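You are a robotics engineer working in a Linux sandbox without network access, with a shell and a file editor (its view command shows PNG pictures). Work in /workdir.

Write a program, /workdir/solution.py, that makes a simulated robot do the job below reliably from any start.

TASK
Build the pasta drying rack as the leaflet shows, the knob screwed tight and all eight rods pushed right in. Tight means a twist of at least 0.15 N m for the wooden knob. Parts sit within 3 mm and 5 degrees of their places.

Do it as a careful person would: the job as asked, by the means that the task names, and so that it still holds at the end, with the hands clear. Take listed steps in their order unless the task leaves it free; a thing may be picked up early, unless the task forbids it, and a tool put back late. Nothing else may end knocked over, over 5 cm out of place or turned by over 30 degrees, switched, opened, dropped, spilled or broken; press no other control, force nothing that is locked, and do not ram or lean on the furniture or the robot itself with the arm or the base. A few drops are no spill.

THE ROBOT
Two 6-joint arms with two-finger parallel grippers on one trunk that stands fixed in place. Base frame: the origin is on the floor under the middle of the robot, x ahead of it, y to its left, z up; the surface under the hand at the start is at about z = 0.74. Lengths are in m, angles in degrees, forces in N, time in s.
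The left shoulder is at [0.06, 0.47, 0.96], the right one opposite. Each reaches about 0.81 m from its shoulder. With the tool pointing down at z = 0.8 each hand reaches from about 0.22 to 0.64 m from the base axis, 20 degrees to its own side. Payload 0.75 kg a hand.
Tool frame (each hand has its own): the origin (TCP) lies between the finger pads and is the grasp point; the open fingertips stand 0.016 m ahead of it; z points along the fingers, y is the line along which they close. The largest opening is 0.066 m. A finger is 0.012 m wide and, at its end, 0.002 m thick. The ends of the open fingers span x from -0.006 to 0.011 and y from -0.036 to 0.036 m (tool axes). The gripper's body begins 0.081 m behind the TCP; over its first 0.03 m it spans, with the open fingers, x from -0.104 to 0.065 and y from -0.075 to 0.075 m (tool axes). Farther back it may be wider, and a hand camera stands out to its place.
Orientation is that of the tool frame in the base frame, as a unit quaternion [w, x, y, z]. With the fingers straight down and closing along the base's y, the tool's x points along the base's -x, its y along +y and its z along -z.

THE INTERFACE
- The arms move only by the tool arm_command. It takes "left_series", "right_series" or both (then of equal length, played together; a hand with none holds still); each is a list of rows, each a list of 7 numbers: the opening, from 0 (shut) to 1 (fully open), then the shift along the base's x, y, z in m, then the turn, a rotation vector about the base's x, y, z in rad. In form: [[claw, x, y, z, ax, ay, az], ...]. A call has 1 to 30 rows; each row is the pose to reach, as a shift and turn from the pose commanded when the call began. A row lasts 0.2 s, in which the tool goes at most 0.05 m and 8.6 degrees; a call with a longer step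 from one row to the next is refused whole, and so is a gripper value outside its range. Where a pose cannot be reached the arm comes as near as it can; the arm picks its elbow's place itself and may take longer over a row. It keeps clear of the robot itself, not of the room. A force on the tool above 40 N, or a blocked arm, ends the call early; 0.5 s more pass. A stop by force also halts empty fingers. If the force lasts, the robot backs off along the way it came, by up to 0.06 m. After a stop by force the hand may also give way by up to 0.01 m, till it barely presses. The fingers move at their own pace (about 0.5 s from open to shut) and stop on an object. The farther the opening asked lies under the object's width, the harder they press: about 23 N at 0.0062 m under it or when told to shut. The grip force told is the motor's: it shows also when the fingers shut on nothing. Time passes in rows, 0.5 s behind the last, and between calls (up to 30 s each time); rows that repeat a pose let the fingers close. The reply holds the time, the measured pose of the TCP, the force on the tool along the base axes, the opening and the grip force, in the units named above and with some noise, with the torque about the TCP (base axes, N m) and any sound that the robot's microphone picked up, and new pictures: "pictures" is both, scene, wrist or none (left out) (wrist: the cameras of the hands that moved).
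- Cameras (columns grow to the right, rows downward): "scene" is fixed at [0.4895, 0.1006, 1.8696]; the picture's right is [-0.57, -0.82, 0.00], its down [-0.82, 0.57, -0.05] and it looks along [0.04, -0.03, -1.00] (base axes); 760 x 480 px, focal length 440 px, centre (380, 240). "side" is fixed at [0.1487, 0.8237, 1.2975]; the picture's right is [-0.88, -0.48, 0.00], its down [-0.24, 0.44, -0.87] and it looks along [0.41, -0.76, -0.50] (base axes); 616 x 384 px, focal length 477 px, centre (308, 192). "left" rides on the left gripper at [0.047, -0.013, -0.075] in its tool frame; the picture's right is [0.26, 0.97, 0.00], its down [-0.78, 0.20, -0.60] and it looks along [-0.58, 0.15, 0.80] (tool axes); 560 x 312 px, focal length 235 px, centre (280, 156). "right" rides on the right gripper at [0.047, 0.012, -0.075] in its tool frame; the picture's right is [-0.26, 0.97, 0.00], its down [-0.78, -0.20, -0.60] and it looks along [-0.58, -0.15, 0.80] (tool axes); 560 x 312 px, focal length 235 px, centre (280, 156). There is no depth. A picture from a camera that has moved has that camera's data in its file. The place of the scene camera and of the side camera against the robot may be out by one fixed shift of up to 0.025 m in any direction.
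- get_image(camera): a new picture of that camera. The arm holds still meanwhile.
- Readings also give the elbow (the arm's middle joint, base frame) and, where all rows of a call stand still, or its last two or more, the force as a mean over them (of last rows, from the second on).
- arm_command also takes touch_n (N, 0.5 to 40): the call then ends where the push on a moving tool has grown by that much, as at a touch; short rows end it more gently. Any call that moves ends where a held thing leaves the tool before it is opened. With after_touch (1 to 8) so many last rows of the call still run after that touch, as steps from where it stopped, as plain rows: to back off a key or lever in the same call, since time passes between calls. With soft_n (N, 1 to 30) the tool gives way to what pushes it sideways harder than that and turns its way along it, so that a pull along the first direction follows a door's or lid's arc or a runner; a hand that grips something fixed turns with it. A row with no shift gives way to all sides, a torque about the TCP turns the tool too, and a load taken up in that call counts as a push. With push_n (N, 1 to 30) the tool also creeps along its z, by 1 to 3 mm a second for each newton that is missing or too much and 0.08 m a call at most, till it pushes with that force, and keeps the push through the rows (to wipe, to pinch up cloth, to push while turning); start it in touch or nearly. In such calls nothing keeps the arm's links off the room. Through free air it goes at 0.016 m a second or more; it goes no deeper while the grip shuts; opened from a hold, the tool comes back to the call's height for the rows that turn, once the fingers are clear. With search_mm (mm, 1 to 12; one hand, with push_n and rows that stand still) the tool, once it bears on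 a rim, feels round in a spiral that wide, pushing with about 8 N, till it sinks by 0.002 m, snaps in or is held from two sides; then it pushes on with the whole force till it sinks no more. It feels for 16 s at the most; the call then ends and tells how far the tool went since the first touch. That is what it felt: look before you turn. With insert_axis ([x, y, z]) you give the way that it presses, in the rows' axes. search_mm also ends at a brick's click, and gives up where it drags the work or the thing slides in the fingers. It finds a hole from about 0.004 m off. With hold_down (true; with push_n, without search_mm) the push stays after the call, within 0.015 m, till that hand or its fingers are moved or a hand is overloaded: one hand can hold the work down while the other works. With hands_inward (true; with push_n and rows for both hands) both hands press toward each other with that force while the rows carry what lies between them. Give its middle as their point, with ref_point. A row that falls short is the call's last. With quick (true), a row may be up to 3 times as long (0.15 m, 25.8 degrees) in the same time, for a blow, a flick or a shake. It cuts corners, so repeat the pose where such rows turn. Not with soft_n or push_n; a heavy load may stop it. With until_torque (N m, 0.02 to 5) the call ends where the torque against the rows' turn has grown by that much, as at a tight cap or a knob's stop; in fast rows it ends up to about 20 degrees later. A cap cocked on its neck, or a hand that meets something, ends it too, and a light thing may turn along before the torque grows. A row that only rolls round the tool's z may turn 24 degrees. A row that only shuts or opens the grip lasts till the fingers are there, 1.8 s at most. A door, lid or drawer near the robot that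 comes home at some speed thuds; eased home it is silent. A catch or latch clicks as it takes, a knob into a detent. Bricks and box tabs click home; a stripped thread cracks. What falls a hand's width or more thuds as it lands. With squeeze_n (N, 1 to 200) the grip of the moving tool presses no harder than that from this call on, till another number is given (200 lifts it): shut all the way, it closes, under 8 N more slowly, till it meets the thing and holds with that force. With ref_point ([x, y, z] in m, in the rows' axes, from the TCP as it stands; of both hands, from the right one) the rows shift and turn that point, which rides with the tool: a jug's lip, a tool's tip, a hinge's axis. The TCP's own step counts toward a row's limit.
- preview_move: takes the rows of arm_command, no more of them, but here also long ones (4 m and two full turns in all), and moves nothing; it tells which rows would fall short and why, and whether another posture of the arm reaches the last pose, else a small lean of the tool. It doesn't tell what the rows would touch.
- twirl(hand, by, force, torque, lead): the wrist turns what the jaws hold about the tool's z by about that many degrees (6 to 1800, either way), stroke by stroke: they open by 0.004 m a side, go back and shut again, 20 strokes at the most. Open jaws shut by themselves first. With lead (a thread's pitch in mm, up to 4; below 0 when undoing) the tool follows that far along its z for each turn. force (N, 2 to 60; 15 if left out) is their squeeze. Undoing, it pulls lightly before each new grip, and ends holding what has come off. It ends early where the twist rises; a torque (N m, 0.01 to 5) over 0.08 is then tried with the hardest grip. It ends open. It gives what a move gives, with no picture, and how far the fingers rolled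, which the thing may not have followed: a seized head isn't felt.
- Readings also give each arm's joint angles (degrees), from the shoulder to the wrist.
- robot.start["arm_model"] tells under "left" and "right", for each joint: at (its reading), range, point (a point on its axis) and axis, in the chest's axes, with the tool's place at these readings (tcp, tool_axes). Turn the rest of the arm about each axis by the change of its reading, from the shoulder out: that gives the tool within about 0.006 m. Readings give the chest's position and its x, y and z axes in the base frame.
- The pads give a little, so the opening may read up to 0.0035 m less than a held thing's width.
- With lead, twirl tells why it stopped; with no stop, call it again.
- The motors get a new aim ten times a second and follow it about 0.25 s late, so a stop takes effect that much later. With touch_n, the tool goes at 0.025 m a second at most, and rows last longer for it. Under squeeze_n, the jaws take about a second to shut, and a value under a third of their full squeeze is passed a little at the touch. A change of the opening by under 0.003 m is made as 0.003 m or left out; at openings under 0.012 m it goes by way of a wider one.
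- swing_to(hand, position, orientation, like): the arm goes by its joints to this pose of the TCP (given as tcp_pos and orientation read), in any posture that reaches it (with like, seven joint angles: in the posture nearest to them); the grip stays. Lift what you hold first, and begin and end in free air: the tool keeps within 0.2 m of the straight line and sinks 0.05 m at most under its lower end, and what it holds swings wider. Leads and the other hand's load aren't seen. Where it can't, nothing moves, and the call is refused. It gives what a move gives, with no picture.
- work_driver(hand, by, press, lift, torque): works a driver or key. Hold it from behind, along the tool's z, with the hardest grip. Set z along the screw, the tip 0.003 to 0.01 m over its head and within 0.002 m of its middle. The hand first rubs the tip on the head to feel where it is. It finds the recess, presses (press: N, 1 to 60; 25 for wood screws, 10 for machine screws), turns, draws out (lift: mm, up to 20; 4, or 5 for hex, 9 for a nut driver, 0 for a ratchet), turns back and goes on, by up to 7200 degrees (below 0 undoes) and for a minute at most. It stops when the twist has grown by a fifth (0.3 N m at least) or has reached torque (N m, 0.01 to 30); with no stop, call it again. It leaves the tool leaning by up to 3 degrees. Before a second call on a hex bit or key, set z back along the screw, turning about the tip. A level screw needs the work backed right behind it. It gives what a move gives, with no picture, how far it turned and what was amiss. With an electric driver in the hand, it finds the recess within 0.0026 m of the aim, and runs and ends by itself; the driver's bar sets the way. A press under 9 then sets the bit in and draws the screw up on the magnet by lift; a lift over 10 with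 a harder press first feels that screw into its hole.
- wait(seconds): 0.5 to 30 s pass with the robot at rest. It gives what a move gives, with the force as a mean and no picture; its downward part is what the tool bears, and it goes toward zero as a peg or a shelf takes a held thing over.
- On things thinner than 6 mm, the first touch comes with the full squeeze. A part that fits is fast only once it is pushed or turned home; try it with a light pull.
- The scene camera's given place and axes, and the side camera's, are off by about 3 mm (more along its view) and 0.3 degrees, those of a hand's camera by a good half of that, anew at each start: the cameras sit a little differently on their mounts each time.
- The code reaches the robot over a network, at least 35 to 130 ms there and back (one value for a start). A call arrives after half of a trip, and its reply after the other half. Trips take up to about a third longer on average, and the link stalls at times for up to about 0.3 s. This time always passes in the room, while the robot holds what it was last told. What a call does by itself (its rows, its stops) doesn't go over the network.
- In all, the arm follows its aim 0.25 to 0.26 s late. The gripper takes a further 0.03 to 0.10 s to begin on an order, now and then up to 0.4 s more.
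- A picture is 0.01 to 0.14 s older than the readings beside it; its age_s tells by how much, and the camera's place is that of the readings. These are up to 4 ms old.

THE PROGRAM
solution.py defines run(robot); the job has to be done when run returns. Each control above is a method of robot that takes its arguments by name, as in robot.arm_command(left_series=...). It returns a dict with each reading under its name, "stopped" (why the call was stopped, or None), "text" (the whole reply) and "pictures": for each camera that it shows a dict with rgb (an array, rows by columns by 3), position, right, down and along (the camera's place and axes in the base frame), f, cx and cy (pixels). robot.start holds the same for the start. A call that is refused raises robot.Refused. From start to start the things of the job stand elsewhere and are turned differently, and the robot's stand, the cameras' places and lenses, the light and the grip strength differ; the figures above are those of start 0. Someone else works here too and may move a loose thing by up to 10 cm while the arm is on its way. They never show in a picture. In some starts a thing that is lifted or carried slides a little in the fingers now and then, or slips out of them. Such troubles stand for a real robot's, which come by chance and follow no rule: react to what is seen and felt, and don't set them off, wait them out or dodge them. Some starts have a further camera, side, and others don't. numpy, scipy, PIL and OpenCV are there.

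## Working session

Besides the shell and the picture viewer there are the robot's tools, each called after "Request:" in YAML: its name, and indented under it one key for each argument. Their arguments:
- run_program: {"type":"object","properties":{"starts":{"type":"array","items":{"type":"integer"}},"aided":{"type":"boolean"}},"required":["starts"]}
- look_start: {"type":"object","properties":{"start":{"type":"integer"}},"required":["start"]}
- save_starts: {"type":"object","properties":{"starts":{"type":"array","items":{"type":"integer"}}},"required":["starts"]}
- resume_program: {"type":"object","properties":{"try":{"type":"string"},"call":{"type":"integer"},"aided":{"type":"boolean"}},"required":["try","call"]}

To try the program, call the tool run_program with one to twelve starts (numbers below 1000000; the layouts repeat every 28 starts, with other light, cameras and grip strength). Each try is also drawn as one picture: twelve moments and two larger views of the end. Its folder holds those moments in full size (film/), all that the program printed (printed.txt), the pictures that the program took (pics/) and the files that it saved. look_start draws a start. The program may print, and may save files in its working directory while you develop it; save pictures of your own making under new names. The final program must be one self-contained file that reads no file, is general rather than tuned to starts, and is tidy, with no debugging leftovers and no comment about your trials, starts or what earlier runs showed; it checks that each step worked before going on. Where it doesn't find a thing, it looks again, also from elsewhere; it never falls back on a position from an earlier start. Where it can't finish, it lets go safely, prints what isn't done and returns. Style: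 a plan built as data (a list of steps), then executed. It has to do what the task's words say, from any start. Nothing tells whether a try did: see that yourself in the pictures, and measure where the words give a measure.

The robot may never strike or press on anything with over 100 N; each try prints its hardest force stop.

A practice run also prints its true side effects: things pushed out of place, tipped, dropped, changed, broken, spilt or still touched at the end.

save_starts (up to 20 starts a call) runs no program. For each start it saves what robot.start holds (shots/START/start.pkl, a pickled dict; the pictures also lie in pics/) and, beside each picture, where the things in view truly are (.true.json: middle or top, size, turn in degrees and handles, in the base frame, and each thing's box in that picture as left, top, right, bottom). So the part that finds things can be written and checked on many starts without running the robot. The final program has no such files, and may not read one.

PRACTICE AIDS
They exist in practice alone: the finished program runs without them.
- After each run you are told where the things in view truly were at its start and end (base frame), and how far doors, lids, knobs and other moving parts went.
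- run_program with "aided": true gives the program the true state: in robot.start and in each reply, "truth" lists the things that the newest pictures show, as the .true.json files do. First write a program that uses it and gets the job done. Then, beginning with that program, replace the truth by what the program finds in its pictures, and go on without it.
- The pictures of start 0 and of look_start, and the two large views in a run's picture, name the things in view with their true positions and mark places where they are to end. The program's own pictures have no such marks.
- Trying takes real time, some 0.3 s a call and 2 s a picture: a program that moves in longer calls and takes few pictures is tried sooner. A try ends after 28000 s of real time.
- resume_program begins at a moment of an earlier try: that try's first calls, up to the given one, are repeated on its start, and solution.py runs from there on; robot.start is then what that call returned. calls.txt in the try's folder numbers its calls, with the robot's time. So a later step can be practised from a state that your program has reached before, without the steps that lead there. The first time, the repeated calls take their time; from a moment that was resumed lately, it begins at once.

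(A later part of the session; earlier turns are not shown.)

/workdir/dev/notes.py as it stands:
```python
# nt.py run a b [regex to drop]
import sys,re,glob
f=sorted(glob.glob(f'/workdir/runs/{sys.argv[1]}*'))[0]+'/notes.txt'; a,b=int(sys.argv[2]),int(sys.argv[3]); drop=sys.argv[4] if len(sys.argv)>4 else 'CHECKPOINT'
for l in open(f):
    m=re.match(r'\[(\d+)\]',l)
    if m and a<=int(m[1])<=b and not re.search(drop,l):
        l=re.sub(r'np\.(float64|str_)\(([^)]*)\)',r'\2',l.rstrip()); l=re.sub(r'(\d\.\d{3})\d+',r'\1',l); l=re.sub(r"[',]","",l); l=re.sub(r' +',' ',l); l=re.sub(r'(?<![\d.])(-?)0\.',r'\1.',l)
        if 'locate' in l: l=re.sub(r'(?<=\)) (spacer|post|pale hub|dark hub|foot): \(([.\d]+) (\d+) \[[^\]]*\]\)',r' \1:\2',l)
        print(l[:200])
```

```bash
cd /workdir; cat dev/src/45_search.py dev/src/50_calibrate.py dev/src/55_lookout.py
```

```text
# ---------------------------------------------------------------- searching the table

WORK_AREA = np.array([(0.22, -0.72), (0.95, 0.72)])
ANY = 9.0


def tint(brightness, redness, yellowness):
    """Ranges of a colour's brightness, red over green and green over blue, as logarithms against the table's."""
    return np.array([brightness, redness, yellowness]).T


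PALE = tint((0.2, ANY), (-0.17, -0.03), (-0.2, 0.03))
REDDISH = tint((-1.0, 0.0), (0.17, 0.45), (-0.2, 0.25))
BORE = tint((-ANY, -0.8), (-ANY, ANY), (-ANY, ANY)), Shape().box(0.003, 0.003, HUB_HEIGHT - 0.004, HUB_HEIGHT - 0.003)
COLOURS = {
    "leaflet": [(tint((-0.2, ANY), (-0.27, -0.13), (-0.4, -0.2)), None)],
    "foot": [(tint((0.2, ANY), (-0.3, -0.2), (-0.45, -0.3)), None)],
    "spacer": [(tint((-0.8, 0.5), (-0.9, -0.36), (-0.45, -0.15)), None)],
    "pale hub": [(PALE, None), BORE], "dark hub": [(REDDISH, None), BORE], "knob": [(REDDISH, None)],
    "rods on rest": [(PALE, None)], "rod": [(PALE, None)], "post": [(PALE, None)],
    "post in holder": [
        (tint((-0.45, -0.15), (0.035, 0.11), (-0.07, 0.08)), Shape().box(HOLDER_HALF, HOLDER_HALF, 0.029, 0.03)),
        (tint((-0.3, ANY), (-0.2, -0.02), (-0.2, 0.15)), Shape().box(0.008, 0.008, 0.06, 0.25)),
        (tint((-1.0, ANY), (-0.35, -0.13), (-0.5, -0.24)), Shape().box(0.001, 0.001, 0.273, 0.279))],
}


def tints(view):
    tint = np.log(view.image + 4) @ np.array([[1 / 3, 1, 0], [1 / 3, -1, 1], [1 / 3, 0, -1]], np.float32)
    points = np.array([(x, y, TABLE) for x in np.arange(0.28, 0.75, 0.01) for y in np.arange(-0.5, 0.5, 0.01)])
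    pixels = view.project(points)
    x, y = pixels[view.shows(pixels) & ~hidden(view.camera.p, points, view.solids)].round().astype(int).T
    return tint - np.median(tint[y, x], 0) if len(x) > 50 else np.zeros_like(tint)


def uncovered(view):
    """Where nothing that is known is in the way."""
    clear = view.clear.copy()
    for at, half in view.solids:
        corners = at(half * list(itertools.product((1, -1), repeat=3)))
        if view.camera.local(corners)[:, 2].min() > 0.02:
            cv2.fillConvexPoly(clear, cv2.convexHull(view.project(corners).round().astype(np.int32)), 0)
    return clear > 0


class Search:
    """Looks all over the table in one view for a kind of thing in one way of lying, by its colours and its edges."""

    def __init__(self, view, kind, resting=Pose()):
        self.view, self.kind, self.resting = view, kind, resting
        self.random = random = np.random.default_rng(0)
        self.clear, seen = uncovered(view), tints(view)
        shape = Shape().add(SHAPES[kind], resting)
        self.size = max(half.max() for _, half in shape.bulk)
        self.patches = []
        for (low, high), part in COLOURS[kind][:None if resting.lean < 0.3 else 1]:
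            apart = (seen - np.clip(seen, low, high)) / (0.1, 0.025, 0.04)
            likeness = np.where(self.clear, np.exp(-0.5 * (apart ** 2).sum(2)), 0.25)
            self.patches.append((cv2.dilate(likeness, None) if self.patches else likeness, self.within(part or shape)))
        points = self.patches[0][1]
        around = points + unit(random.normal(size=points.shape) * (1, 1, 0)) * 0.018
        self.around = around[np.linalg.norm(around[:, None, :2] - points[:, :2], axis=2).min(1) > 0.009][:70]
        lengths = np.linalg.norm(shape.edges[:, 1] - shape.edges[:, 0], axis=1)
        chosen = random.choice(len(lengths), 200 if shape.sharp.mean() > 0.6 else 600, p=lengths / lengths.sum())
        a, b, *self.faces = shape.edges[chosen].transpose(1, 0, 2)
        self.points, self.ways, self.sharp = a + (b - a) * random.random((len(a), 1)), unit(b - a), shape.sharp[chosen]

    def within(self, shape):
        areas = np.array([np.sort(half)[1:].prod() for _, half in shape.solids])
        boxes = [shape.solids[i] for i in self.random.choice(len(areas), 1500, p=areas / areas.sum())]
        return np.array([at(half * self.random.uniform(-1, 1, 3)) for at, half in boxes])

    def pixels(self, points, places):
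        """Where the points show when the thing is at each of the places (x, y, z, yaw)."""
        cos, sin, (x, y, z) = np.cos(places[:, 3:]), np.sin(places[:, 3:]), points.T
        return self.view.project(places[:, None, :3] + np.stack([cos * x - sin * y, sin * x + cos * y, z + 0 * cos], 2))

    def cells(self, pixels):
        columns, rows = np.clip(pixels + 0.5, 0, np.array(self.clear.shape[::-1]) - 1).astype(int).transpose(2, 0, 1)
        return rows, columns

    def shown(self, point):
        """The share of the thing that nothing hides when it is at the point."""
        return self.clear[self.cells(self.pixels(self.patches[0][1], np.r_[point, 0][None]))].mean()

    def contrast(self, places):
        """How much better the colours suit in the thing than round it."""
        shares = [likeness[self.cells(self.pixels(points[:20 if i else 80], places))].mean(1)
                  for i, (likeness, points) in enumerate(self.patches)]
        shares[0] -= self.patches[0][0][self.cells(self.pixels(self.around, places))].mean(1) / len(shares)
        return np.prod(np.maximum(shares, 0) + 0.05, 0) ** (1 / len(shares))

    def edginess(self, places, reach):
        """The share of the thing's edges that have an edge of the picture near them."""
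        (x, y, z), cos, sin = (self.view.camera.p - places[:, :3]).T, np.cos(places[:, 3]), np.sin(places[:, 3])
        eyes = np.c_[cos * x + sin * y, cos * y - sin * x, z]
        one, other = (eyes @ face.T - (self.points * face).sum(1) for face in self.faces)
        shown = np.where(self.sharp, np.maximum(one, other) > 0, one * other < 0)
        pixels = self.pixels(self.points, places)
        along, cells = self.pixels(self.points + 0.001 * self.ways, places) - pixels, self.cells(pixels)
        layers = np.round(np.arctan2(-along[..., 0], along[..., 1]) / (np.pi / 8)).astype(int) % 8
        return (np.where(self.clear[cells], self.view.edge_map(reach)[(layers, *cells)], 0.3) * shown).sum(1) / (shown.sum(1) + 1)

    def best(self, area=WORK_AREA, heights=lambda places: TABLE):
        """How well the likeliest pose suits the view, from 0 to 2, and that pose; by a narrowing random search."""
        yaw = 50 * DEG if self.kind == "leaflet" else np.pi
        count = int(np.clip(60000 * np.prod(area[1] - area[0]), 3000, 60000))
        places = self.random.uniform((*area[0], 0, -yaw), (*area[1], 0, yaw), (count, 4))
        places[:, 2] = heights(places[:, :2])
        scores = np.concatenate([self.contrast(part) for part in np.array_split(places, 20)])
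        places = places[np.argsort(-scores)[:count // 30]]
        for reach, step in ((4, 0.01), (4, 0.006), (2, 0.004), (2, 0.002), (1, 0.001), (1, 0)):
            places[:, :2] = np.clip(places[:, :2], *area)
            places[:, 2] = heights(places[:, :2])
            scores = self.contrast(places) + self.edginess(places, reach)
            order, best = np.argsort(-scores), []
            while len(order) and len(best) < 12:
                best.append(order[0])
                order = order[np.linalg.norm(places[order, :2] - places[order[0], :2], axis=1) > 0.012]
            leaders = places[best]
            jitter = self.random.normal(size=(120, len(best), 4)) * np.geomspace(0.05, 5, 120)[:, None, None]
            places = (leaders + jitter * step * np.array([1, 1, 0, 0.7 / self.size])).reshape(-1, 4)
        if self.sharp.mean() < 0.6 or self.kind == "leaflet":
            return scores.max(), Pose(leaders[0, :3], rz(leaders[0, 3])) @ self.resting
        return max((self.polished(place + (0, 0, 0, spin * DEG)) for place in leaders[scores[best] > 0.7 * scores.max()][:5]
                    for spin in (0, 30, -30)), key=lambda found: found[0])

    def polished(self, place):
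        start = Pose(place[:3], rz(place[3])) @ self.resting
        guess = Guess(start, terms=[(Unknown(spread(3, 0.1, 0.1, min(10, 0.6 / self.size))), carried(Pose(R=start.R)))])
        match = Fit([(self.view, Guess(self.view.camera), [(self.kind, SHAPES[self.kind], guess)])]).search(2).match
        pose = guess.pose() @ self.resting.inv()
        return self.contrast(np.r_[pose.p, pose.yaw][None])[0] + match.get(self.kind, 0), guess.pose()


# ---------------------------------------------------------------- finding the arms' and cameras' errors

ZERO_SPREAD = np.array([1.2, 0.6, 0.6, 3.0, 1.8, 3.0]) * DEG
ARM_SPREAD = np.r_[ZERO_SPREAD, np.full(3, 0.003)]
OVERHEAD_SPREAD = spread(13, 13, 0.35, 0.35)


def lying(thing, across, spin):
    """Spread of a thing that lies on the table, in its own axes."""
    if thing.kind == "rod":
        return np.r_[np.array([across, 0.1, across]) / 1000, 0.03 * DEG, spin * DEG, 0]
    return spread(across, 0.05, 0.02, spin)


def by_arm_errors(arm, view):
    """How the hand camera's pose changes with the joints' zeros and the arm's place."""
    camera = view.camera
    J = np.c_[arm.chain.jacobian(view.joints[arm.name], camera.p - arm.shift), np.eye(6, 3)]
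    return np.kron(np.eye(2), camera.R.T) @ J


class Calibration:
    """Looks at the things with all cameras and finds what makes the pictures agree."""

    SIGHTS = [("foot", 0, 10, 0, 0.24), ("rest", 0, 15, 0, 0.2), ("foot", 25, 35, -30, 0.17),
              ("foot", -30, 30, 70, 0.2), ("foot", -35, 45, 150, 0.22), ("rest", -20, 5, -80, 0.17),
              ("rest", 30, 30, 40, 0.2), ("rest", 0, 40, 150, 0.22), ("foot", 0, 20, -60, 0.28)]

    def __init__(self, world):
        self.world, self.shots = world, []
        self.marks = [thing for thing in world.things.values() if thing.kind not in ("leaflet", "rest") and not thing.missing]
        self.doubt = np.diag(np.r_[ARM_SPREAD, ARM_SPREAD, 0.013, 0.013] ** 2)

    def find_mount(self, hand, shots):
        """The hand camera's place, from the fingers in its pictures."""
        mount = Guess(self.world.told_mounts[hand], spread(1.6, 3.0, 0.17, 0.17))
        sightings = [(View(shot.picture, mount.base), mount, [("fingers", finger_shape(shot.openings[hand]), Guess(Pose()))])
                     for shot in shots]
        if Fit(sightings).search().match.get("fingers", 0) > 0.4:
            self.world.mounts[hand] = mount.pose()

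    def locate_camera(self, shot):
        """Searches for the things in one picture and learns from it; tells whether they were there."""
        world, arm = self.world, self.world.arms[shot.name]
        view = world.view(shot)
        H = np.zeros((6, 20))
        first = 9 * HANDS.index(arm.name)
        H[:, first:first + 9] = by_arm_errors(arm, view)
        H[:3, 18:] = -view.camera.R.T[:, :2]
        noise = np.diag(spread(2.5, 4, 0.5, 0.4) ** 2)
        step, root = Unknown(np.ones(6)), np.linalg.cholesky(H @ self.doubt @ H.T + noise)
        camera = Guess(view.camera, terms=[(step, root)])
        Fit([world.sighting(view, camera, {thing: Guess(thing.pose) for thing in self.marks})]).search(6)
        fit = Fit([world.sighting(view, camera, {thing: Guess(thing.pose, lying(thing, 3, 2)) for thing in self.marks})])
        fit.refine((6, 4, 3, 2))
        note("cal view", shot.name, round(fit.score), step.value, {str(k): round(v, 2) for k, v in fit.match.items()})
        keep_fit(fit, "cal")
        if fit.score < 40:
            return False
        gain = self.doubt @ H.T @ np.linalg.inv(H @ self.doubt @ H.T + noise + root @ step.doubt @ root.T)
        change = gain @ root @ step.value
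        self.doubt -= gain @ H @ self.doubt
        for i, each in enumerate(world.arms.values()):
            each.correct(change[9 * i:9 * i + 9])
        world.overhead = world.overhead.shifted((*change[18:], 0))
        for thing in world.things.values():
            thing.place = thing.place.shifted((*change[18:], 0))
        return True

    def adjust(self, reaches):
        """Fits the arms' errors, the overhead camera and the things to all pictures at once."""
        world = self.world
        errors = {hand: Unknown(ARM_SPREAD) for hand in HANDS}
        for hand, arm in world.arms.items():
            errors[hand].expected = -np.r_[arm.zero, arm.shift]
        overhead = Guess(world.overhead, OVERHEAD_SPREAD)
        overhead.own.expected = world.overhead.step_to(camera_pose(self.shots[0].picture))
        guesses = {thing: Guess(thing.pose, lying(thing, 4, 3)) for thing in self.marks}
        sightings = []
        for view in map(world.view, self.shots):
            camera = overhead if view.name == "scene" else Guess(
                view.camera, VIEW_JITTER, terms=[(errors[view.name], by_arm_errors(world.arms[view.name], view))])
            shown = {thing: guess for thing, guess in guesses.items() if view.name in HANDS or thing.kind != "rod"}
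            sightings.append(world.sighting(view, camera, shown))
        fit = Fit(sightings).refine(reaches)
        for hand, arm in world.arms.items():
            arm.correct(errors[hand].value)
        before, world.overhead = world.overhead, overhead.pose()
        for thing in world.things.values():
            ray = world.overhead.R @ before.local(thing.pose.p)
            seen = Pose(world.overhead.p + ray * (thing.pose.p[2] - world.overhead.p[2]) / ray[2], thing.pose.R)
            thing.place = guesses[thing].pose() if thing in guesses else seen
        note("adjust", {str(k): round(v, 2) for k, v in fit.match.items()}, {h: ((a.zero / DEG).round(2).tolist(), (a.shift * 1e3).round(1).tolist()) for h, a in world.arms.items()}, np.sqrt(np.mean([c.own.value ** 2 for v, c, b in fit.sightings[1:]], 0)) / spread(1, 1, 1, 1))

    def run(self, overview):
        world = self.world
        self.shots = [overview]
        for arm in world.arms.values():
            shots = [world.shoot(arm.name)]
            self.find_mount(arm.name, shots)
            for kind, *direction in self.SIGHTS:
                if sum(shot.name == arm.name for shot in self.shots) < 6:
                    point = min((thing.pose.p for thing in world.all(kind)), key=lambda p: norm(p - arm.chain.shoulder))
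                    shot = world.sight(arm, point, *direction)
                    shots += [shot] if shot else []
                    self.shots += [shot] if shot and self.locate_camera(shot) else []
            self.find_mount(arm.name, shots)
            world.park(arm)
            if sum(shot.name == arm.name for shot in self.shots) < 3:
                raise Trouble(f"the {arm.name} camera does not find the parts")
            self.adjust((8, 6, 4, 3, 2))
        self.adjust((4, 3, 2, 2))


# ---------------------------------------------------------------- finding things, and finding them again

FOUND = 1.05
ON_ITS_SIDE = {"pale hub": HUB_HALF, "dark hub": HUB_HALF, "spacer": SPACER_HALF, "knob": 0.0155,
               "post": POST_HALF, "rod": ROD_RADIUS}


def restings(kind):
    """The ways in which a thing can lie on a level top."""
    lying = [Pose((0, 0, ON_ITS_SIDE[kind]), ry(np.pi / 2))] if kind in ON_ITS_SIDE else []
    return lying if kind in ("post", "rod") else [Pose()] + lying


def square(point, half):
    return np.clip([point[:2] - half, point[:2] + half], *WORK_AREA)


class Lookout:
    """Keeps track of the things that lie loose on the table."""

    def __init__(self, world):
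        self.world = world

    def survey(self):
        world = self.world
        world.things = {}
        for arm in world.arms.values():
            arm.rest()
            world.park(arm)
        overview = world.shoot("scene")
        groups = [(kind, {kind: Pose()}) for kind in ("leaflet", "foot")]
        groups += [("rods on rest", {f"rest {i + 1}": Pose(), **{f"rod {4 * i + j + 1}": ON_REST[j] for j in range(4)}})
                   for i in range(2)]
        groups += [(kind, {kind: Pose()}) for kind in ("spacer", "dark hub", "knob", "pale hub")]
        groups += [("post in holder", {"holder": Pose(), "post": IN_HOLDER})]
        for kind, members in groups:
            quality, pose = Search(world.screened(world.view(overview), ()), kind).best()
            note("survey", kind, round(quality, 2), pose.p, round(pose.yaw / DEG))
            for name, offset in members.items():
                world.things[name] = Thing(name, pose @ offset)
                world.things[name].missing = quality < FOUND and kind != "leaflet"
        Calibration(world).run(overview)
        for kind, members in groups:
            things = [world.things[name] for name in members]
            if things[0].missing:
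                pose, _ = self.hunt(things, [(kind, Pose())])
                for thing, offset in zip(things, members.values()):
                    thing.place, thing.missing = pose @ offset, False

    def heights(self, places):
        """The height of what a thing would lie on at each of the places."""
        heights, points = np.full(len(places), TABLE), np.c_[places, np.full(len(places), TABLE)]
        for kind, half, top in (("rest", (0.065, 0.08), ROD_REST_HEIGHT - ROD_RADIUS), ("foot", FOOT_HALF, FOOT_HEIGHT)):
            for thing in self.world.all(kind):
                heights[np.all(np.abs(thing.pose.local(points)[:, :2]) < half, 1) & (not thing.missing)] = TABLE + top
        return heights

    def search(self, view, things, ways, area=WORK_AREA):
        """How well the likeliest of the ways (kind, resting) suits the view, its pose and its kind."""
        view = self.world.screened(view, [other for other in self.world.things.values()
                                          if other.kind == "rest" or any(map(other.rests_on, things))])
        found = [(*Search(view, kind, resting).best(area, self.heights), kind) for kind, resting in ways]
        note("search", view.name, [(kind, round(q, 2), pose.p.round(3).tolist()) for q, pose, kind in found])
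        return max(found, key=lambda each: each[0])

    def hunt(self, things, ways):
        """Searches from above, then with the hands' cameras from all over the table."""
        world, last = self.world, things[0].pose.p * (1, 1, 0) + TABLE * UP
        for arm in world.arms.values():
            world.park(arm)
        quality, pose, kind = self.search(world.look("scene"), things, ways)
        spots = [np.array([x, y, TABLE]) for x in (0.4, 0.7) for y in (-0.42, -0.14, 0.14, 0.42)]
        for spot in [pose.p, last] + sorted(spots, key=lambda spot: norm(spot - last)):
            arm = world.nearest_arm(spot)
            shot = quality < FOUND and world.sight(world.other(arm) if world.held(arm) else arm, spot, 0, 15, 0, 0.22)
            if shot:
                quality, pose, kind = self.search(world.view(shot), things, ways, square(spot, 0.22))
        if quality < FOUND:
            raise Trouble(f"the {things[0].name} is nowhere to be seen")
        return pose, kind

    def retrieve(self, thing):
        """Finds a thing that was moved or has fallen."""
        things, ways = [thing], [(thing.kind, resting) for resting in restings(thing.kind)]
        if thing.kind == "post":
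            things, ways = things + self.world.all("holder"), ways + [("post in holder", Pose())]
        pose, kind = self.hunt(things, ways)
        if kind == "post in holder":
            things[1].place, pose = pose, pose @ IN_HOLDER
        if kind == "foot":
            pose = pose @ Pose(R=rz(thing.pose.yaw - pose.yaw - wrap(thing.pose.yaw - pose.yaw, np.pi / 2)))
        thing.place, thing.missing, thing.tumbled = pose, False, kind not in ("foot", "post in holder")

    def review(self):
        """Looks from above whether the loose parts are still where they were, and finds those that are not."""
        world = self.world
        view = world.look("scene")
        for thing in world.things.values():
            if thing.carrier is None and thing.kind in COLOURS and thing.kind not in ("leaflet", "rod"):
                standing = thing.kind == "post" and not thing.tumbled
                things = [world.things["holder"], thing] if standing else [thing]
                pose = things[0].pose
                screened = world.screened(view, [other for other in world.things.values() if any(map(other.rests_on, things))])
                search = Search(screened, "post in holder" if standing else thing.kind, Pose(R=pose.R) if thing.tumbled else Pose())
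                if not thing.missing and search.shown(pose.p) > 0.9:
                    quality = search.best(square(pose.p, 0.012), lambda places: pose.p[2])[0]
                    note("review", thing.name, round(quality, 2))
                    thing.missing = quality < 0.8
        for thing in world.things.values():
            if thing.missing:
                self.retrieve(thing)
```

```bash
cd /workdir; cat dev/devlog.py dev/load.py dev/t13.py dev/rods.py dev/sub.py; ls runs | tail -20; du -sh runs
```

```text
# ---- development logging (not part of the final program)
import pickle, time, traceback, os, base64, zlib
np.set_printoptions(precision=2, suppress=True, linewidth=200)
LOG = []
_TXT = []
_FITS = []
def note(*a):
    _TXT.append(f"[{len(LOG)-1}] " + " ".join(str(x) for x in a))
def draw(fit, i=0, sc=2, crop=None):
    view, camera, bodies = fit.sightings[i]
    px, n, *_ = fit.samples(view, camera, bodies, 3)
    im = cv2.resize(view.image.clip(0, 255).astype(np.uint8)[..., ::-1], None, fx=sc, fy=sc, interpolation=cv2.INTER_CUBIC)
    if len(px):
        d, c = view.find_edges(px, n, 2)
        for p, dd, cc in zip(px, d, c):
            cv2.circle(im, tuple(np.round((p + .5) * sc - .5).astype(int)), 0 if sc < 2 else 1, (0, 255, 0) if cc > .4 and abs(dd) < .8 else (255, 0, 255), -1)
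        if crop:
            m = np.clip((px.mean(0) * sc - np.array(crop) / 2), 0, np.array(im.shape[1::-1]) - crop).astype(int); im = im[m[1]:m[1] + crop[1], m[0]:m[0] + crop[0]]
    elif crop: im = im[:crop[1], :crop[0]]
    return im
def keep_fit(fit, tag):
    for i in range(len(fit.sightings)):
        im = draw(fit, i, 2); cv2.putText(im, f'{len(LOG)-1} {tag}', (5, 30), 0, 1, (0, 255, 255), 2)
        _FITS.append((len(LOG) - 1, tag, cv2.imencode('.jpg', im, [cv2.IMWRITE_JPEG_QUALITY, 50])[1].tobytes()))
class Recorder:
    def __init__(s, robot):
        s._r = robot; s.start = robot.start; s.Refused = robot.Refused
        LOG.append(('start', {}, s._slim(robot.start)))
    def _slim(s, r):
        r = dict(r)
        r['pictures'] = {k: {**{a: b for a, b in v.items() if a != 'rgb'}, 'png': cv2.imencode('.webp', v['rgb'], [cv2.IMWRITE_WEBP_QUALITY, 93])[1].tobytes()} for k, v in r.get('pictures', {}).items()}
        return r
    def __getattr__(s, name):
        def f(**k):
            r = getattr(s._r, name)(**k); LOG.append((name, k, s._slim(r)))
            if r.get('stopped'): note('STOP', name, r['stopped'])
            return r
        return f
def _flat(o):
    if isinstance(o, Pose): return ('P', o.p.tolist(), o.R.tolist())
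    if isinstance(o, np.ndarray): return ('A', o.tolist())
    if isinstance(o, Arm): return ('arm', o.name)
    if isinstance(o, Thing): return ('thing', o.name)
    if isinstance(o, dict): return ('D', [(_flat(k), _flat(v)) for k, v in o.items()])
    if isinstance(o, (list, tuple)): return ('L', [_flat(v) for v in o])
    return ('V', o.item() if isinstance(o, np.generic) else o)
def _unflat(t, W):
    k = t[0]
    return Pose(t[1], t[2]) if k == 'P' else np.array(t[1]) if k == 'A' else W.arms[t[1]] if k == 'arm' else W.things[t[1]] if k == 'thing' else \
        {_unflat(a, W): _unflat(b, W) for a, b in t[1]} if k == 'D' else [_unflat(v, W) for v in t[1]] if k == 'L' else t[1]
STATES = {}
def checkpoint(W, tag):
    skip = ('link', 'chain', 'shape', 'arms', 'things')
    f = lambda o: {k: _flat(v) for k, v in vars(o).items() if k not in skip}
    STATES[len(LOG) - 1 + CALL0[0]] = dict(tag=tag, world=f(W), arms={h: f(a) for h, a in W.arms.items()}, things={n: f(t) for n, t in W.things.items()},
                                model={k: W.link.reading[k] for k in ('arm_model', 'chest position')})
    note('CHECKPOINT', tag, len(LOG) - 1 + CALL0[0]); open('notes.txt', 'w').write("\n".join(_TXT) + "\n")
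CALL0 = [0]
def restore(link, S):
    CALL0[0] = S['call']; link.reading.update(S['model'])
    W = World.__new__(World); W.link = link; W.arms = {h: Arm(link, h) for h in HANDS}; W.things = {n: Thing(n, Pose()) for n in S['things']}
    for o, d in [(W, S['world'])] + [(W.arms[h], S['arms'][h]) for h in HANDS] + [(W.things[n], d) for n, d in S['things'].items()]:
        for k, v in d.items():
            if k != 'arm': setattr(o, k, _unflat(v, W))
    return W
def truth_things(T):
    out = {}; rods = []
    for t in T:
        n = t['name']; p = np.array(t['centre']); R = rz(t['yaw'] * DEG)
        if n in ('rod rest', 'post holder'): continue
        if n == 'rod': rods.append(Pose(p, R @ rx(np.pi / 2))); continue
        n = {'marble foot': 'foot', 'square post': 'post', 'green spacer': 'spacer', 'wooden knob': 'knob'}.get(n, n)
        p[2] = .77 if n == 'post' else .74; out[n] = Pose(p, R)
    if 'post' in out: out['holder'] = out['post'].shifted(-.03 * UP)
    rods.sort(key=lambda P: -P.p[1])
    for i, P in enumerate(rods): out[f'rod {i+1}'] = P
    for i in range(len(rods) // 4):
        g = rods[4 * i:4 * i + 4]; out[f'rest {i+1}'] = Pose(np.mean([P.p for P in g], 0) * (1, 1, 0) + .74 * UP, rz(heading(g[0].R[:, 2])))
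    return out
def truth_of(W, name):
    n = {'foot': 'marble foot', 'post': 'square post', 'spacer': 'green spacer', 'knob': 'wooden knob'}.get(name, name.rstrip('0123456789 '))
    c = [t for t in W.link.reading.get('truth', []) if t['name'] == n]
    t = min(c, key=lambda t: norm(t['centre'] - W.things[name].pose.p)) if c else None
    return t and (t['centre'], t['yaw'], t['tilt'])
SERVO = []
def servo_log(arm, path, way, turned, free):
    SERVO.append((len(LOG) - 1, arm.name, free, np.array(path[-3:]), len(path), way, turned, arm.q, arm.force.copy(), arm.trim[1].copy(), arm.trim[-1].copy(), arm.zero.copy()))
def save_log():
    pickle.dump(SERVO, open('servo.pkl', 'wb'))
    pickle.dump(LOG, open('log.pkl', 'wb')); open('notes.txt', 'w').write("\n".join(_TXT) + "\n")
    pickle.dump(STATES, open('states.pkl', 'wb')); pickle.dump(_FITS, open('fits.pkl', 'wb'))
def run(robot):
    t0 = time.time(); link = Link(Recorder(robot))
    try:
        experiment(restore(link, RESUME) if RESUME else World(link))
    except Exception:
        note(traceback.format_exc()); print(traceback.format_exc()[-600:])
    finally:
        note('real', round(time.time() - t0), 'cpu', round(time.process_time()), 'sim', link.reading['time_s']); save_log()
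RESUME = None
import glob,sys
for _f in sorted(glob.glob('/workdir/dev/src/[0-8]*.py'))+['/workdir/dev/devlog.py']: exec(compile(open(_f).read(),_f,'exec'))
import json
def note(*a): print(*a)
def dec(p):
    if 'rgb' not in p: p['rgb']=cv2.imdecode(np.frombuffer(p['png'],np.uint8),1)
    return p
def sheet(ims,cols,out='/workdir/pics/m1.png'):
    h=max(i.shape[0] for i in ims);w=max(i.shape[1] for i in ims);S=np.zeros((h*((len(ims)+cols-1)//cols),w*cols,3),np.uint8)
    for k,i in enumerate(ims): S[k//cols*h:k//cols*h+i.shape[0],k%cols*w:k%cols*w+i.shape[1]]=i
    cv2.imwrite(out,S)
class Lk:
    def __init__(s,st): s.reading=dict(st)
def rundir(r): return sorted(glob.glob(f'/workdir/runs/{r}*'))[0]
def getlog(r): return pickle.load(open(rundir(r)+'/log.pkl','rb'))
def world_at(r,c):
    S=pickle.load(open(rundir(r)+'/states.pkl','rb')); L=getlog(r); lk=Lk(L[0][2]); return restore(lk,{**S[c],'call':c}),L
def view_at(W,L,i,cam=None):
    for n,k,r in L[:i+1]: W.link.reading.update(r)
    cam=cam or L[i][1].get('camera') or list(L[i][2]['pictures'])[0]
    return W.view(Shot(W,cam,dec(L[i][2]['pictures'][cam])))
def true_world(k):
    st=pickle.load(open(f'/workdir/shots/{k}/start.pkl','rb')); W=World(Lk(st)); TT={}
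    for f in glob.glob(f'/workdir/shots/{k}/pics/*.true.json'):
        for t in json.load(open(f))['things']: TT[t['name'],tuple(t['centre'])]=t
    T=truth_things([t for t in TT.values() if t['name']!='leaflet'])
    W.things={n:Thing(n,P) for n,P in T.items() if n in SHAPES or n[:3] in('rod','res')}
    return W
exec(open('/workdir/dev/load.py').read())
for r,c in(('028_start2',254),('028_start13',268)):
    W,L=world_at(r,c); t=W.things['knob']; a=W.arms['right']; sp=W.space(a,[t],open_for(t),other_at=[]); print(r,t.pose.p.round(3),(a.zero/DEG),a.shift*1e3,W.things['leaflet'].pose.p.round(3),W.things['leaflet'].pose.yaw/DEG); n=0
    for c,g in grasps(t):
        tools=pick_tools(t,g); qs=[[q for q in a.postures(T) if q[4]>0] for T in tools]
        if all(qs) and abs(qs[1][0][5])<2:
            gp=sp.gaps(qs[1][0]); print(round(180-tools[1].lean/DEG),(qs[1][0]/DEG).round(),[round(q[0][4]/DEG) for q in qs],sp.allows(qs[1][0]),round(gp.min()*1e3,1),gp.argmin()) if gp.min()>-.02 else 0
import sys,re,glob
for r in sys.argv[1:]:
  for d in sorted(glob.glob(f'/workdir/runs/{r}*')):
    print('==',d[-16:]); out=None
    for l in open(d+'/notes.txt'):
        l=re.sub(r'np\.(float64|str_)\(([^)]*)\)',r'\2',l.rstrip()); m=re.match(r'\[(\d+)\] (\S+) ?(.*)',l)
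        if not m: continue
        c,k,t=m.groups(); n=[float(x) for x in re.findall(r'-?\d+\.?\d*(?:e-?\d+)?',t)]
        if k=='STEP':
            if out: print(out)
            out=f'{c}' if 'rod' in t and 'push' in t else None
        elif out is None: continue
        elif k=='fetch': out+=f' {t.split()[3][0]} g{n[-2]:.0f} t{n[-1]:.0f}|'
        elif k=='misfit': out+='m'
        elif k=='enter': out+=f' e{n[1]:.0f}/{n[3]:.1f}'
        elif k=='pushed': out+=f' p{n[0]:.1f}/{n[2]:.1f}/'+(f'{n[-1]:.0f}' if not t.endswith('None') else '')
        elif k=='shortfall': out+=f' S{n[1]:.1f}/{n[3]:.1f}'
        elif k=='TROUBLE': out+=' T!'
def sub(f,a,b,n=1):
    import glob
    f=glob.glob('/workdir/dev/src/'+f+'*')[0]; s=open(f).read(); assert s.count(a)>=1,(f,a); assert n!=1 or s.count(a)==1,(f,a,s.count(a)); open(f,'w').write(s.replace(a,b))
def cut(f,a,b,new):
    import glob
    f=glob.glob('/workdir/dev/src/'+f+'*')[0]; s=open(f).read(); assert s.count(a)==1,(f,a,s.count(a)); i=s.index(a); j=s.index(b,i+1) if b else len(s); open(f,'w').write(s[:i]+new+s[j:])
012_start10
013_start10
014_start10
015_start10
016_start10
017_start10
018_start10
019_start10
020_start10
021_start10
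022_start10
023_start10
024_start10
025_start10
028_start0
028_start13
028_start17
028_start2
028_start20
028_start4
829M	runs
```

```bash
cd /workdir; python3 dev/rods.py 028 2>&1 | cut -c1-200; echo; python3 dev/notes.py 028_start4 680 760 settle | cut -c1-260
```

```text
== /runs/028_start0
411 l g-24 t10|mm e-8/5.7 p9.2/6.0/2 S2.0/5.1 p0.5/3.4/1 S0.2/5.7
463 r g22 t20|mmmm e-9/1.7 p5.4/2.7/3 p3.2/5.8/5 p2.8/6.0/7 S0.1/2.5
523 l g-24 t10|mm e-6/2.5 p0.7/1.7/2 S-0.3/1.3
559 r g22 t20|mm e-6/1.9 p11.7/2.6/3 p11.3/2.7/5 S0.0/1.8
600 l g-24 t10|mm e-0/3.4 e0/3.7mmm e-2/1.3 e-6/1.0 p8.2/4.0/3 p6.6/4.2/5 p4.8/4.6/7 S3.5/4.1 p1.0/5.8/1 S1.7/2.7 p1.7/4.9/0 S2.8/4.0 p3.1/5.4/1 T! S-0.1/0.5
730 r g22 t20|mmmm e9/3.9 e6/4.3mmmm e-6/3.6 p11.6/3.7/6 p11.5/4.0/8 S0.1/2.0
841 l g-24 t10|mmm e-10/0.1 p-0.3/1.9/2 S-0.6/1.9
877 r g22 t20|mmm e-3/2.3 e-8/1.3 p8.5/2.7/3 p8.6/3.5/4 S0.0/1.8
== runs/028_start13
== runs/028_start17
532 l g-24 t10|mmmm e-10/0.4 p0.8/0.7/0 S3.4/1.8 p0.1/2.1/0 S0.2/2.1
598 r g-22 t20|mmm e1/4.2 e0/4.1mmmm e-1/3.4 e-2/2.9mmm e-1/3.1 e-1/2.7mmmm e-11/0.6 p0.9/1.4/1 S0.1/2.4
741 l g-25 t0|mmm e-12/0.5 p2.9/1.3/1 p1.2/2.0/2 p1.6/2.2/3 S4.3/2.3 p-0.6/3.4/0 S3.1/2.6 p0.3/3.3/1 S1.0/2.8
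831 r g-22 t20|mmmm e-0/0.8 e-6/2.0 p2.5/1.9/2 p2.3/1.7/2 S0.1/1.9
893 l g-24 t10|mmm e-0/2.9 e-0/3.2mm e-0/3.1 e-1/3.5mmmm e-2/2.8 e-6/3.1 p1.6/2.1/2 p1.7/2.2/3 S1.3/1.8
988 r g-22 t20|mm e-0/2.5 e-12/0.5 p4.3/1.7/1 p3.2/3.0/3 p2.8/3.2/3 S0.8/1.9
1032 l g-24 t10| T!mmmm e-12/0.1 p0.4/0.4/1 S-0.4/2.3
1099 r g-22 t20|mmm e-7/1.2 p5.1/2.2/2 p5.1/3.1/3 S1.2/2.5
== /runs/028_start2
== runs/028_start20
465 l g-24 t10|mm e-6/2.2 p4.5/1.4/2 p4.2/1.7/4 S0.0/1.4
505 r g22 t20|mmmm e-10/0.6 p5.3/0.3/3 p5.2/2.3/3 S0.1/3.1
564 l g-24 t10| T!mm e-9/0.7 p0.5/1.5/1 S0.5/2.2
617 r g22 t20|mm e-6/2.1 p4.1/3.1/4 p5.4/2.6/5 S0.1/2.4
652 l g-24 t10|mm e2/3.9 e-10/2.0 p4.5/3.9/1 p4.5/3.5/3 S0.1/2.4
689 r g-3 t20|mm e-1/2.8 e1/3.2mmmm e-1/2.5 e-1/2.9mmmm e-0/2.6 e-1/2.7mmm e1/2.6 e-0/2.7 T!mmmm e-2/2.7 e-10/0.6 p2.4/2.0/2 p1.3/2.8/3 p-0.1/2.8/3 S1.1/2.2
913 l g-24 t10|mm e-10/0.4 p2.6/1.4/2 p2.8/2.8/3 S0.1/2.4
949 r g-25 t0|mmmm e-6/0.6 p1.7/1.5/2 p0.8/1.4/3 S-0.0/1.2
== /runs/028_start4
345 l g-22 t20|mm e-1/2.6 e-6/1.9 p8.4/2.6/2 p14.6/3.2/4 S-0.2/2.7
383 r g24 t10|mmm e-6/2.5 p3.0/1.8/2 p3.5/2.1/3 S0.1/2.4
431 l g-22 t20|mmm e-11/0.4 p0.6/1.0/1 S0.9/1.5
474 r g24 t10| T!mm e-0/2.6 e0/2.5mm e-4/1.2 p1.4/1.4/2 p1.5/2.2/2 S2.0/2.7 p-0.1/3.5/0 S1.2/2.7
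565 l g-24 t10|mm e-2/2.6 e-9/0.5 p5.4/1.7/2 p1.4/2.8/3 p1.6/3.3/4 S1.8/1.8 p-0.1/3.7/3 S-0.1/2.2
631 r g24 t10|mmm e-12/0.3 p-0.5/0.3/0 S0.6/2.1
680 l g-24 t10|mmm e2/4.2 e-0/3.9 T!mmm e-11/0.4 p5.3/0.9/2 p3.0/1.2/3 p3.6/1.9/3 S0.0/1.5
768 r g23 t10|mmm e-4/2.2 e-6/2.1 p1.0/2.7/2 p0.5/2.6/3 S-0.4/1.4

[680] locate [right left] 2.0 {rod 6: (.89 125 [-.1 .0 -.5 .1 -2.1 .0]) dark hub:.76 pale hub:.78 spacer:.84 post:.76 foot:.87}
[680] shortfall rod 6 [.58 .08 2.08] ([.382 -.152 .986] 38.0 93)
[680] CHECKPOINT push rod 2 into the dark hub 680
[680] STEP push rod 3 into the dark hub 1310.6 189
[680] fetch rod 1 .0 left [ -7.88 . -23.61] 10
[683] locate [left] 1.5 {rod 1: (.91 72 [.4 -.1 -.0 -.0 .0 -.4])}
[685] locate [left] 1.5 {rod 1: (.91 75 [-1.4 .2 -.1 .0 .1 .1])}
[687] locate [left] .7 {rod 1: (.91 77 [.4 .0 .4 .0 -.0 .0])}
[688] closed rod 1 10.6 32.9 [-.55 .44 -1.06] ([.464 .278 .76] -93.0 90)
[690] locate [left] 1.0 {rod 1: (.95 40 [-.3 -.6 -.0 -.0 -.1 -.0])}
[690] CHECKPOINT rod 1 picked 690
[691] vantage right 2.8
[695] locate [left right] 1 {rod 1: (.87 92 [-1.0 -.0 -.0 -.0 -.2 -.1]) dark hub:.66 pale hub:.76 spacer:.68 post:.9 foot:.8}
[695] misfit 22.0 2.4 .2
[704] locate [left right] 1 {rod 1: (.82 92 [.7 .1 .1 -.0 -.0 -.2]) dark hub:.65 pale hub:.75 spacer:.65 post:.88 foot:.91}
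[704] misfit 3.7 2.6 .4
[710] locate [left right] 1 {rod 1: (.86 100 [.2 -.1 -.6 .0 -.0 -.0]) dark hub:.67 pale hub:.75 spacer:.65 post:.87 foot:.92}
[710] misfit 4.4 .8 .2
[713] locate [left right] 2.0 {rod 1: (.83 103 [.8 .1 -.0 -.0 -1.3 -.1]) dark hub:.57 pale hub:.74 spacer:.71 post:.87 foot:.91}
[713] enter 1 True 1.6 1.4 4.2 ([.403 -.011 .989] 129.0 91)
[716] locate [left right] 2.0 {rod 1: (.86 107 [-.1 -.0 -.0 .0 .0 .0]) dark hub:.61 pale hub:.73 spacer:.71 post:.91 foot:.92}
[716] enter 2 True -.1 .3 3.9 ([.401 -.011 .989] 129.0 91)
[720] locate [left right] 1 {rod 1: (.84 96 [-.9 .0 .7 .1 .6 .5]) dark hub:.48 pale hub:.74 spacer:.73 post:.8 foot:.89}
[720] locate [left right] 4 {rod 1: (.82 91 [-.5 -.0 .4 .1 .7 .4]) dark hub:.47 pale hub:.74 spacer:.76 post:.82 foot:.89}
[720] locate [left right] 9 {rod 1: (.8 85 [1.3 -.2 -1.0 .1 .7 .4]) dark hub:.47 pale hub:.75 spacer:.6 post:.79 foot:.89}
[720] TROUBLE the rod 1 and its place are not both to be seen
[728] review foot 1.25
[728] CHECKPOINT rod 1 picked 728
[729] vantage right 3.1
[735] locate [left right] 1 {rod 1: (.86 94 [.0 -.0 .0 .0 .8 .0]) dark hub:.58 pale hub:.72 spacer:.77 post:.67 foot:.87}
[735] misfit 11.7 2.9 3.0
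[744] locate [left right] 1 {rod 1: (.85 91 [-.1 .1 .2 .0 -.2 -.0]) dark hub:.61 pale hub:.74 spacer:.75 post:.89 foot:.9}
[744] misfit 4.1 2.6 .3
[752] locate [left right] 1 {rod 1: (.84 89 [-.3 -.1 -.1 -.0 .1 .0]) dark hub:.61 pale hub:.74 spacer:.73 post:.91 foot:.9}
[752] misfit 4.2 .5 .4
[755] locate [left right] 2.0 {rod 1: (.8 77 [-.0 .0 -.1 .0 .3 .0]) dark hub:.58 pale hub:.77 spacer:.74 post:.9 foot:.93}
[755] enter 1 True -10.7 1.7 .4 ([.401 -.012 .99] 128.0 90)
[758] locate [left right] 2.0 {rod 1: (.83 87 [-.0 -.0 -.1 .0 .4 .1]) dark hub:.59 pale hub:.76 spacer:.63 post:.89 foot:.91}
[758] pushed [5.27 1.35 .89] ([.395 -.017 .992] 128.0 89) ([.318 -.077 .88] 174.0 2)
```

```bash
cd /workdir; python3 dev/notes.py 028_start4 860 915 settle | cut -c1-300; cat dev/fits.py | head -30; cat runs/028_start4/printed.txt | head; ls runs/028_start4
```

```text
[862] locate [left right] 2.0 {rod 4: (.58 64 [3.0 -.0 2.1 -.4 .4 .0]) pale hub:.69 spacer:.73 dark hub:.68 post:.17 foot:.65}
[862] pushed [17.84 1.31 5.13] ([.345 -.014 .947] 170.0 89) ([.325 -.104 .881] 171.0 6)
[866] locate [left right] 2.0 {rod 4: (.81 145 [4.5 1.5 -17.7 1.7 -2.8 1.5]) pale hub:.67 spacer:.78 dark hub:.61 post:.42 foot:.78}
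[866] shortfall rod 4 [-.23 .09 2.58] ([.341 .006 .938] 169.0 93)
[878] locate [left left right right] 2.0 {rod 1: (.86 198 [-.0 .1 -.4 .3 .3 .0]) rod 2: (.87 129 [.0 .1 .3 .0 -.3 -.0]) rod 3: (.64 77 [-.0 .0 .1 1.2 .4 -.0]) rod 4: (.8 120 [.1 .0 2.4 -.9 -1.5 .1]) r
[878] inspect rod 7 .67 [.08 .02 2.72]
[878] inspect rod 4 .8 [2.22 .13 .97]
[878] inspect rod 3 .64 [. .03 2.14]
[878] inspect rod 8 .7 [-1.27 .09 1.71]
[878] inspect rod 6 .61 [-1.28 .08 2.93]
[878] inspect rod 1 .86 [-.47 .15 2.72]
[878] inspect rod 2 .87 [.32 .06 2.13]
[878] inspect rod 5 .84 [-1.06 .06 2.92]
[880] vantage left 4.4
[883] locate [left] 2.0 {rod 4: (.7 61 [-.1 .0 -.3 -.4 1.3 -.0]) pale hub:.71 spacer:.68 dark hub:.73 post:.81 foot:0}
[883] shortfall rod 4 [1.91 .04 2.28] ([.341 .006 .938] 169.0 93)
[884] vantage right 5.7
[891] locate [left] 1.5 {rod 4: (.37 45 [-.0 .1 .1 2.2 -3.1 -.0]) rod 3: (.76 71 [-.1 .0 -.2 -.2 .5 .0]) rod 7: (.72 43 [-.0 -.0 .2 .4 .7 .0]) pale hub:.84 post:.87 foot:.66}
[891] locate [left] 4 {rod 4: (.38 46 [.0 .1 -1.2 1.6 -1.6 -.0]) rod 3: (.77 71 [-.1 .0 -.0 -.1 .5 .0]) rod 7: (.72 43 [-.0 -.0 .2 .4 .7 .0]) pale hub:.84 post:.9 foot:.77}
[891] TROUBLE the rod 4 is not where it was
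[901] review foot 1.23
[911] locate [left left right right] 2.0 {rod 1: (.84 191 [.0 .0 .7 .2 -.3 .0]) rod 2: (.86 119 [-.0 .0 .0 -.2 -.2 .0]) rod 3: (.61 77 [-.0 -.0 -.1 -.1 -.6 .0]) rod 4: (.72 105 [.1 -.0 .2 .6 -1.0 -.0]
[911] inspect rod 7 .49 [2.47 .11 .33]
[911] inspect rod 4 .72 [2.15 .12 1.22]
[911] inspect rod 3 .61 [-.06 .01 1.74]
[911] inspect rod 8 .7 [-1.58 .08 .99]
[911] inspect rod 6 .63 [5.3 .24 2.26]
[911] inspect rod 1 .84 [.19 .11 2.47]
[911] inspect rod 2 .86 [.34 .03 1.87]
[911] inspect rod 5 .8 [-.2 .04 3.18]
[912] vantage right 5.4
[915] locate [right] 2.0 {rod 7: (.87 43 [-.1 -.0 2.5 -.6 -1.0 -.0]) pale hub:.86 spacer:0 dark hub:.7 post:.86 foot:.82}
[915] shortfall rod 7 [.02 .04 .83] ([.42 -.107 .938] 75.0 93)
# fits.py run cols scale [tag | call numbers]
from load import *
F=pickle.load(open(rundir(sys.argv[1])+'/fits.pkl','rb')); sel=sys.argv[4:]; sc=float(sys.argv[3])
sheet([cv2.resize(cv2.imdecode(np.frombuffer(b,np.uint8),1),None,fx=sc,fy=sc,interpolation=cv2.INTER_AREA) for c,t,b in F if not sel or t in sel or str(c) in sel],int(sys.argv[2]))
The rack is built.
calls.txt
film
film.png
fits.pkl
log.pkl
notes.txt
pics
printed.txt
servo.pkl
solution.py
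states.pkl
```

```bash
cd /workdir/dev; python3 fits.py 028_start4 2 0.8 710 720 891
```

```text
(no output)
```

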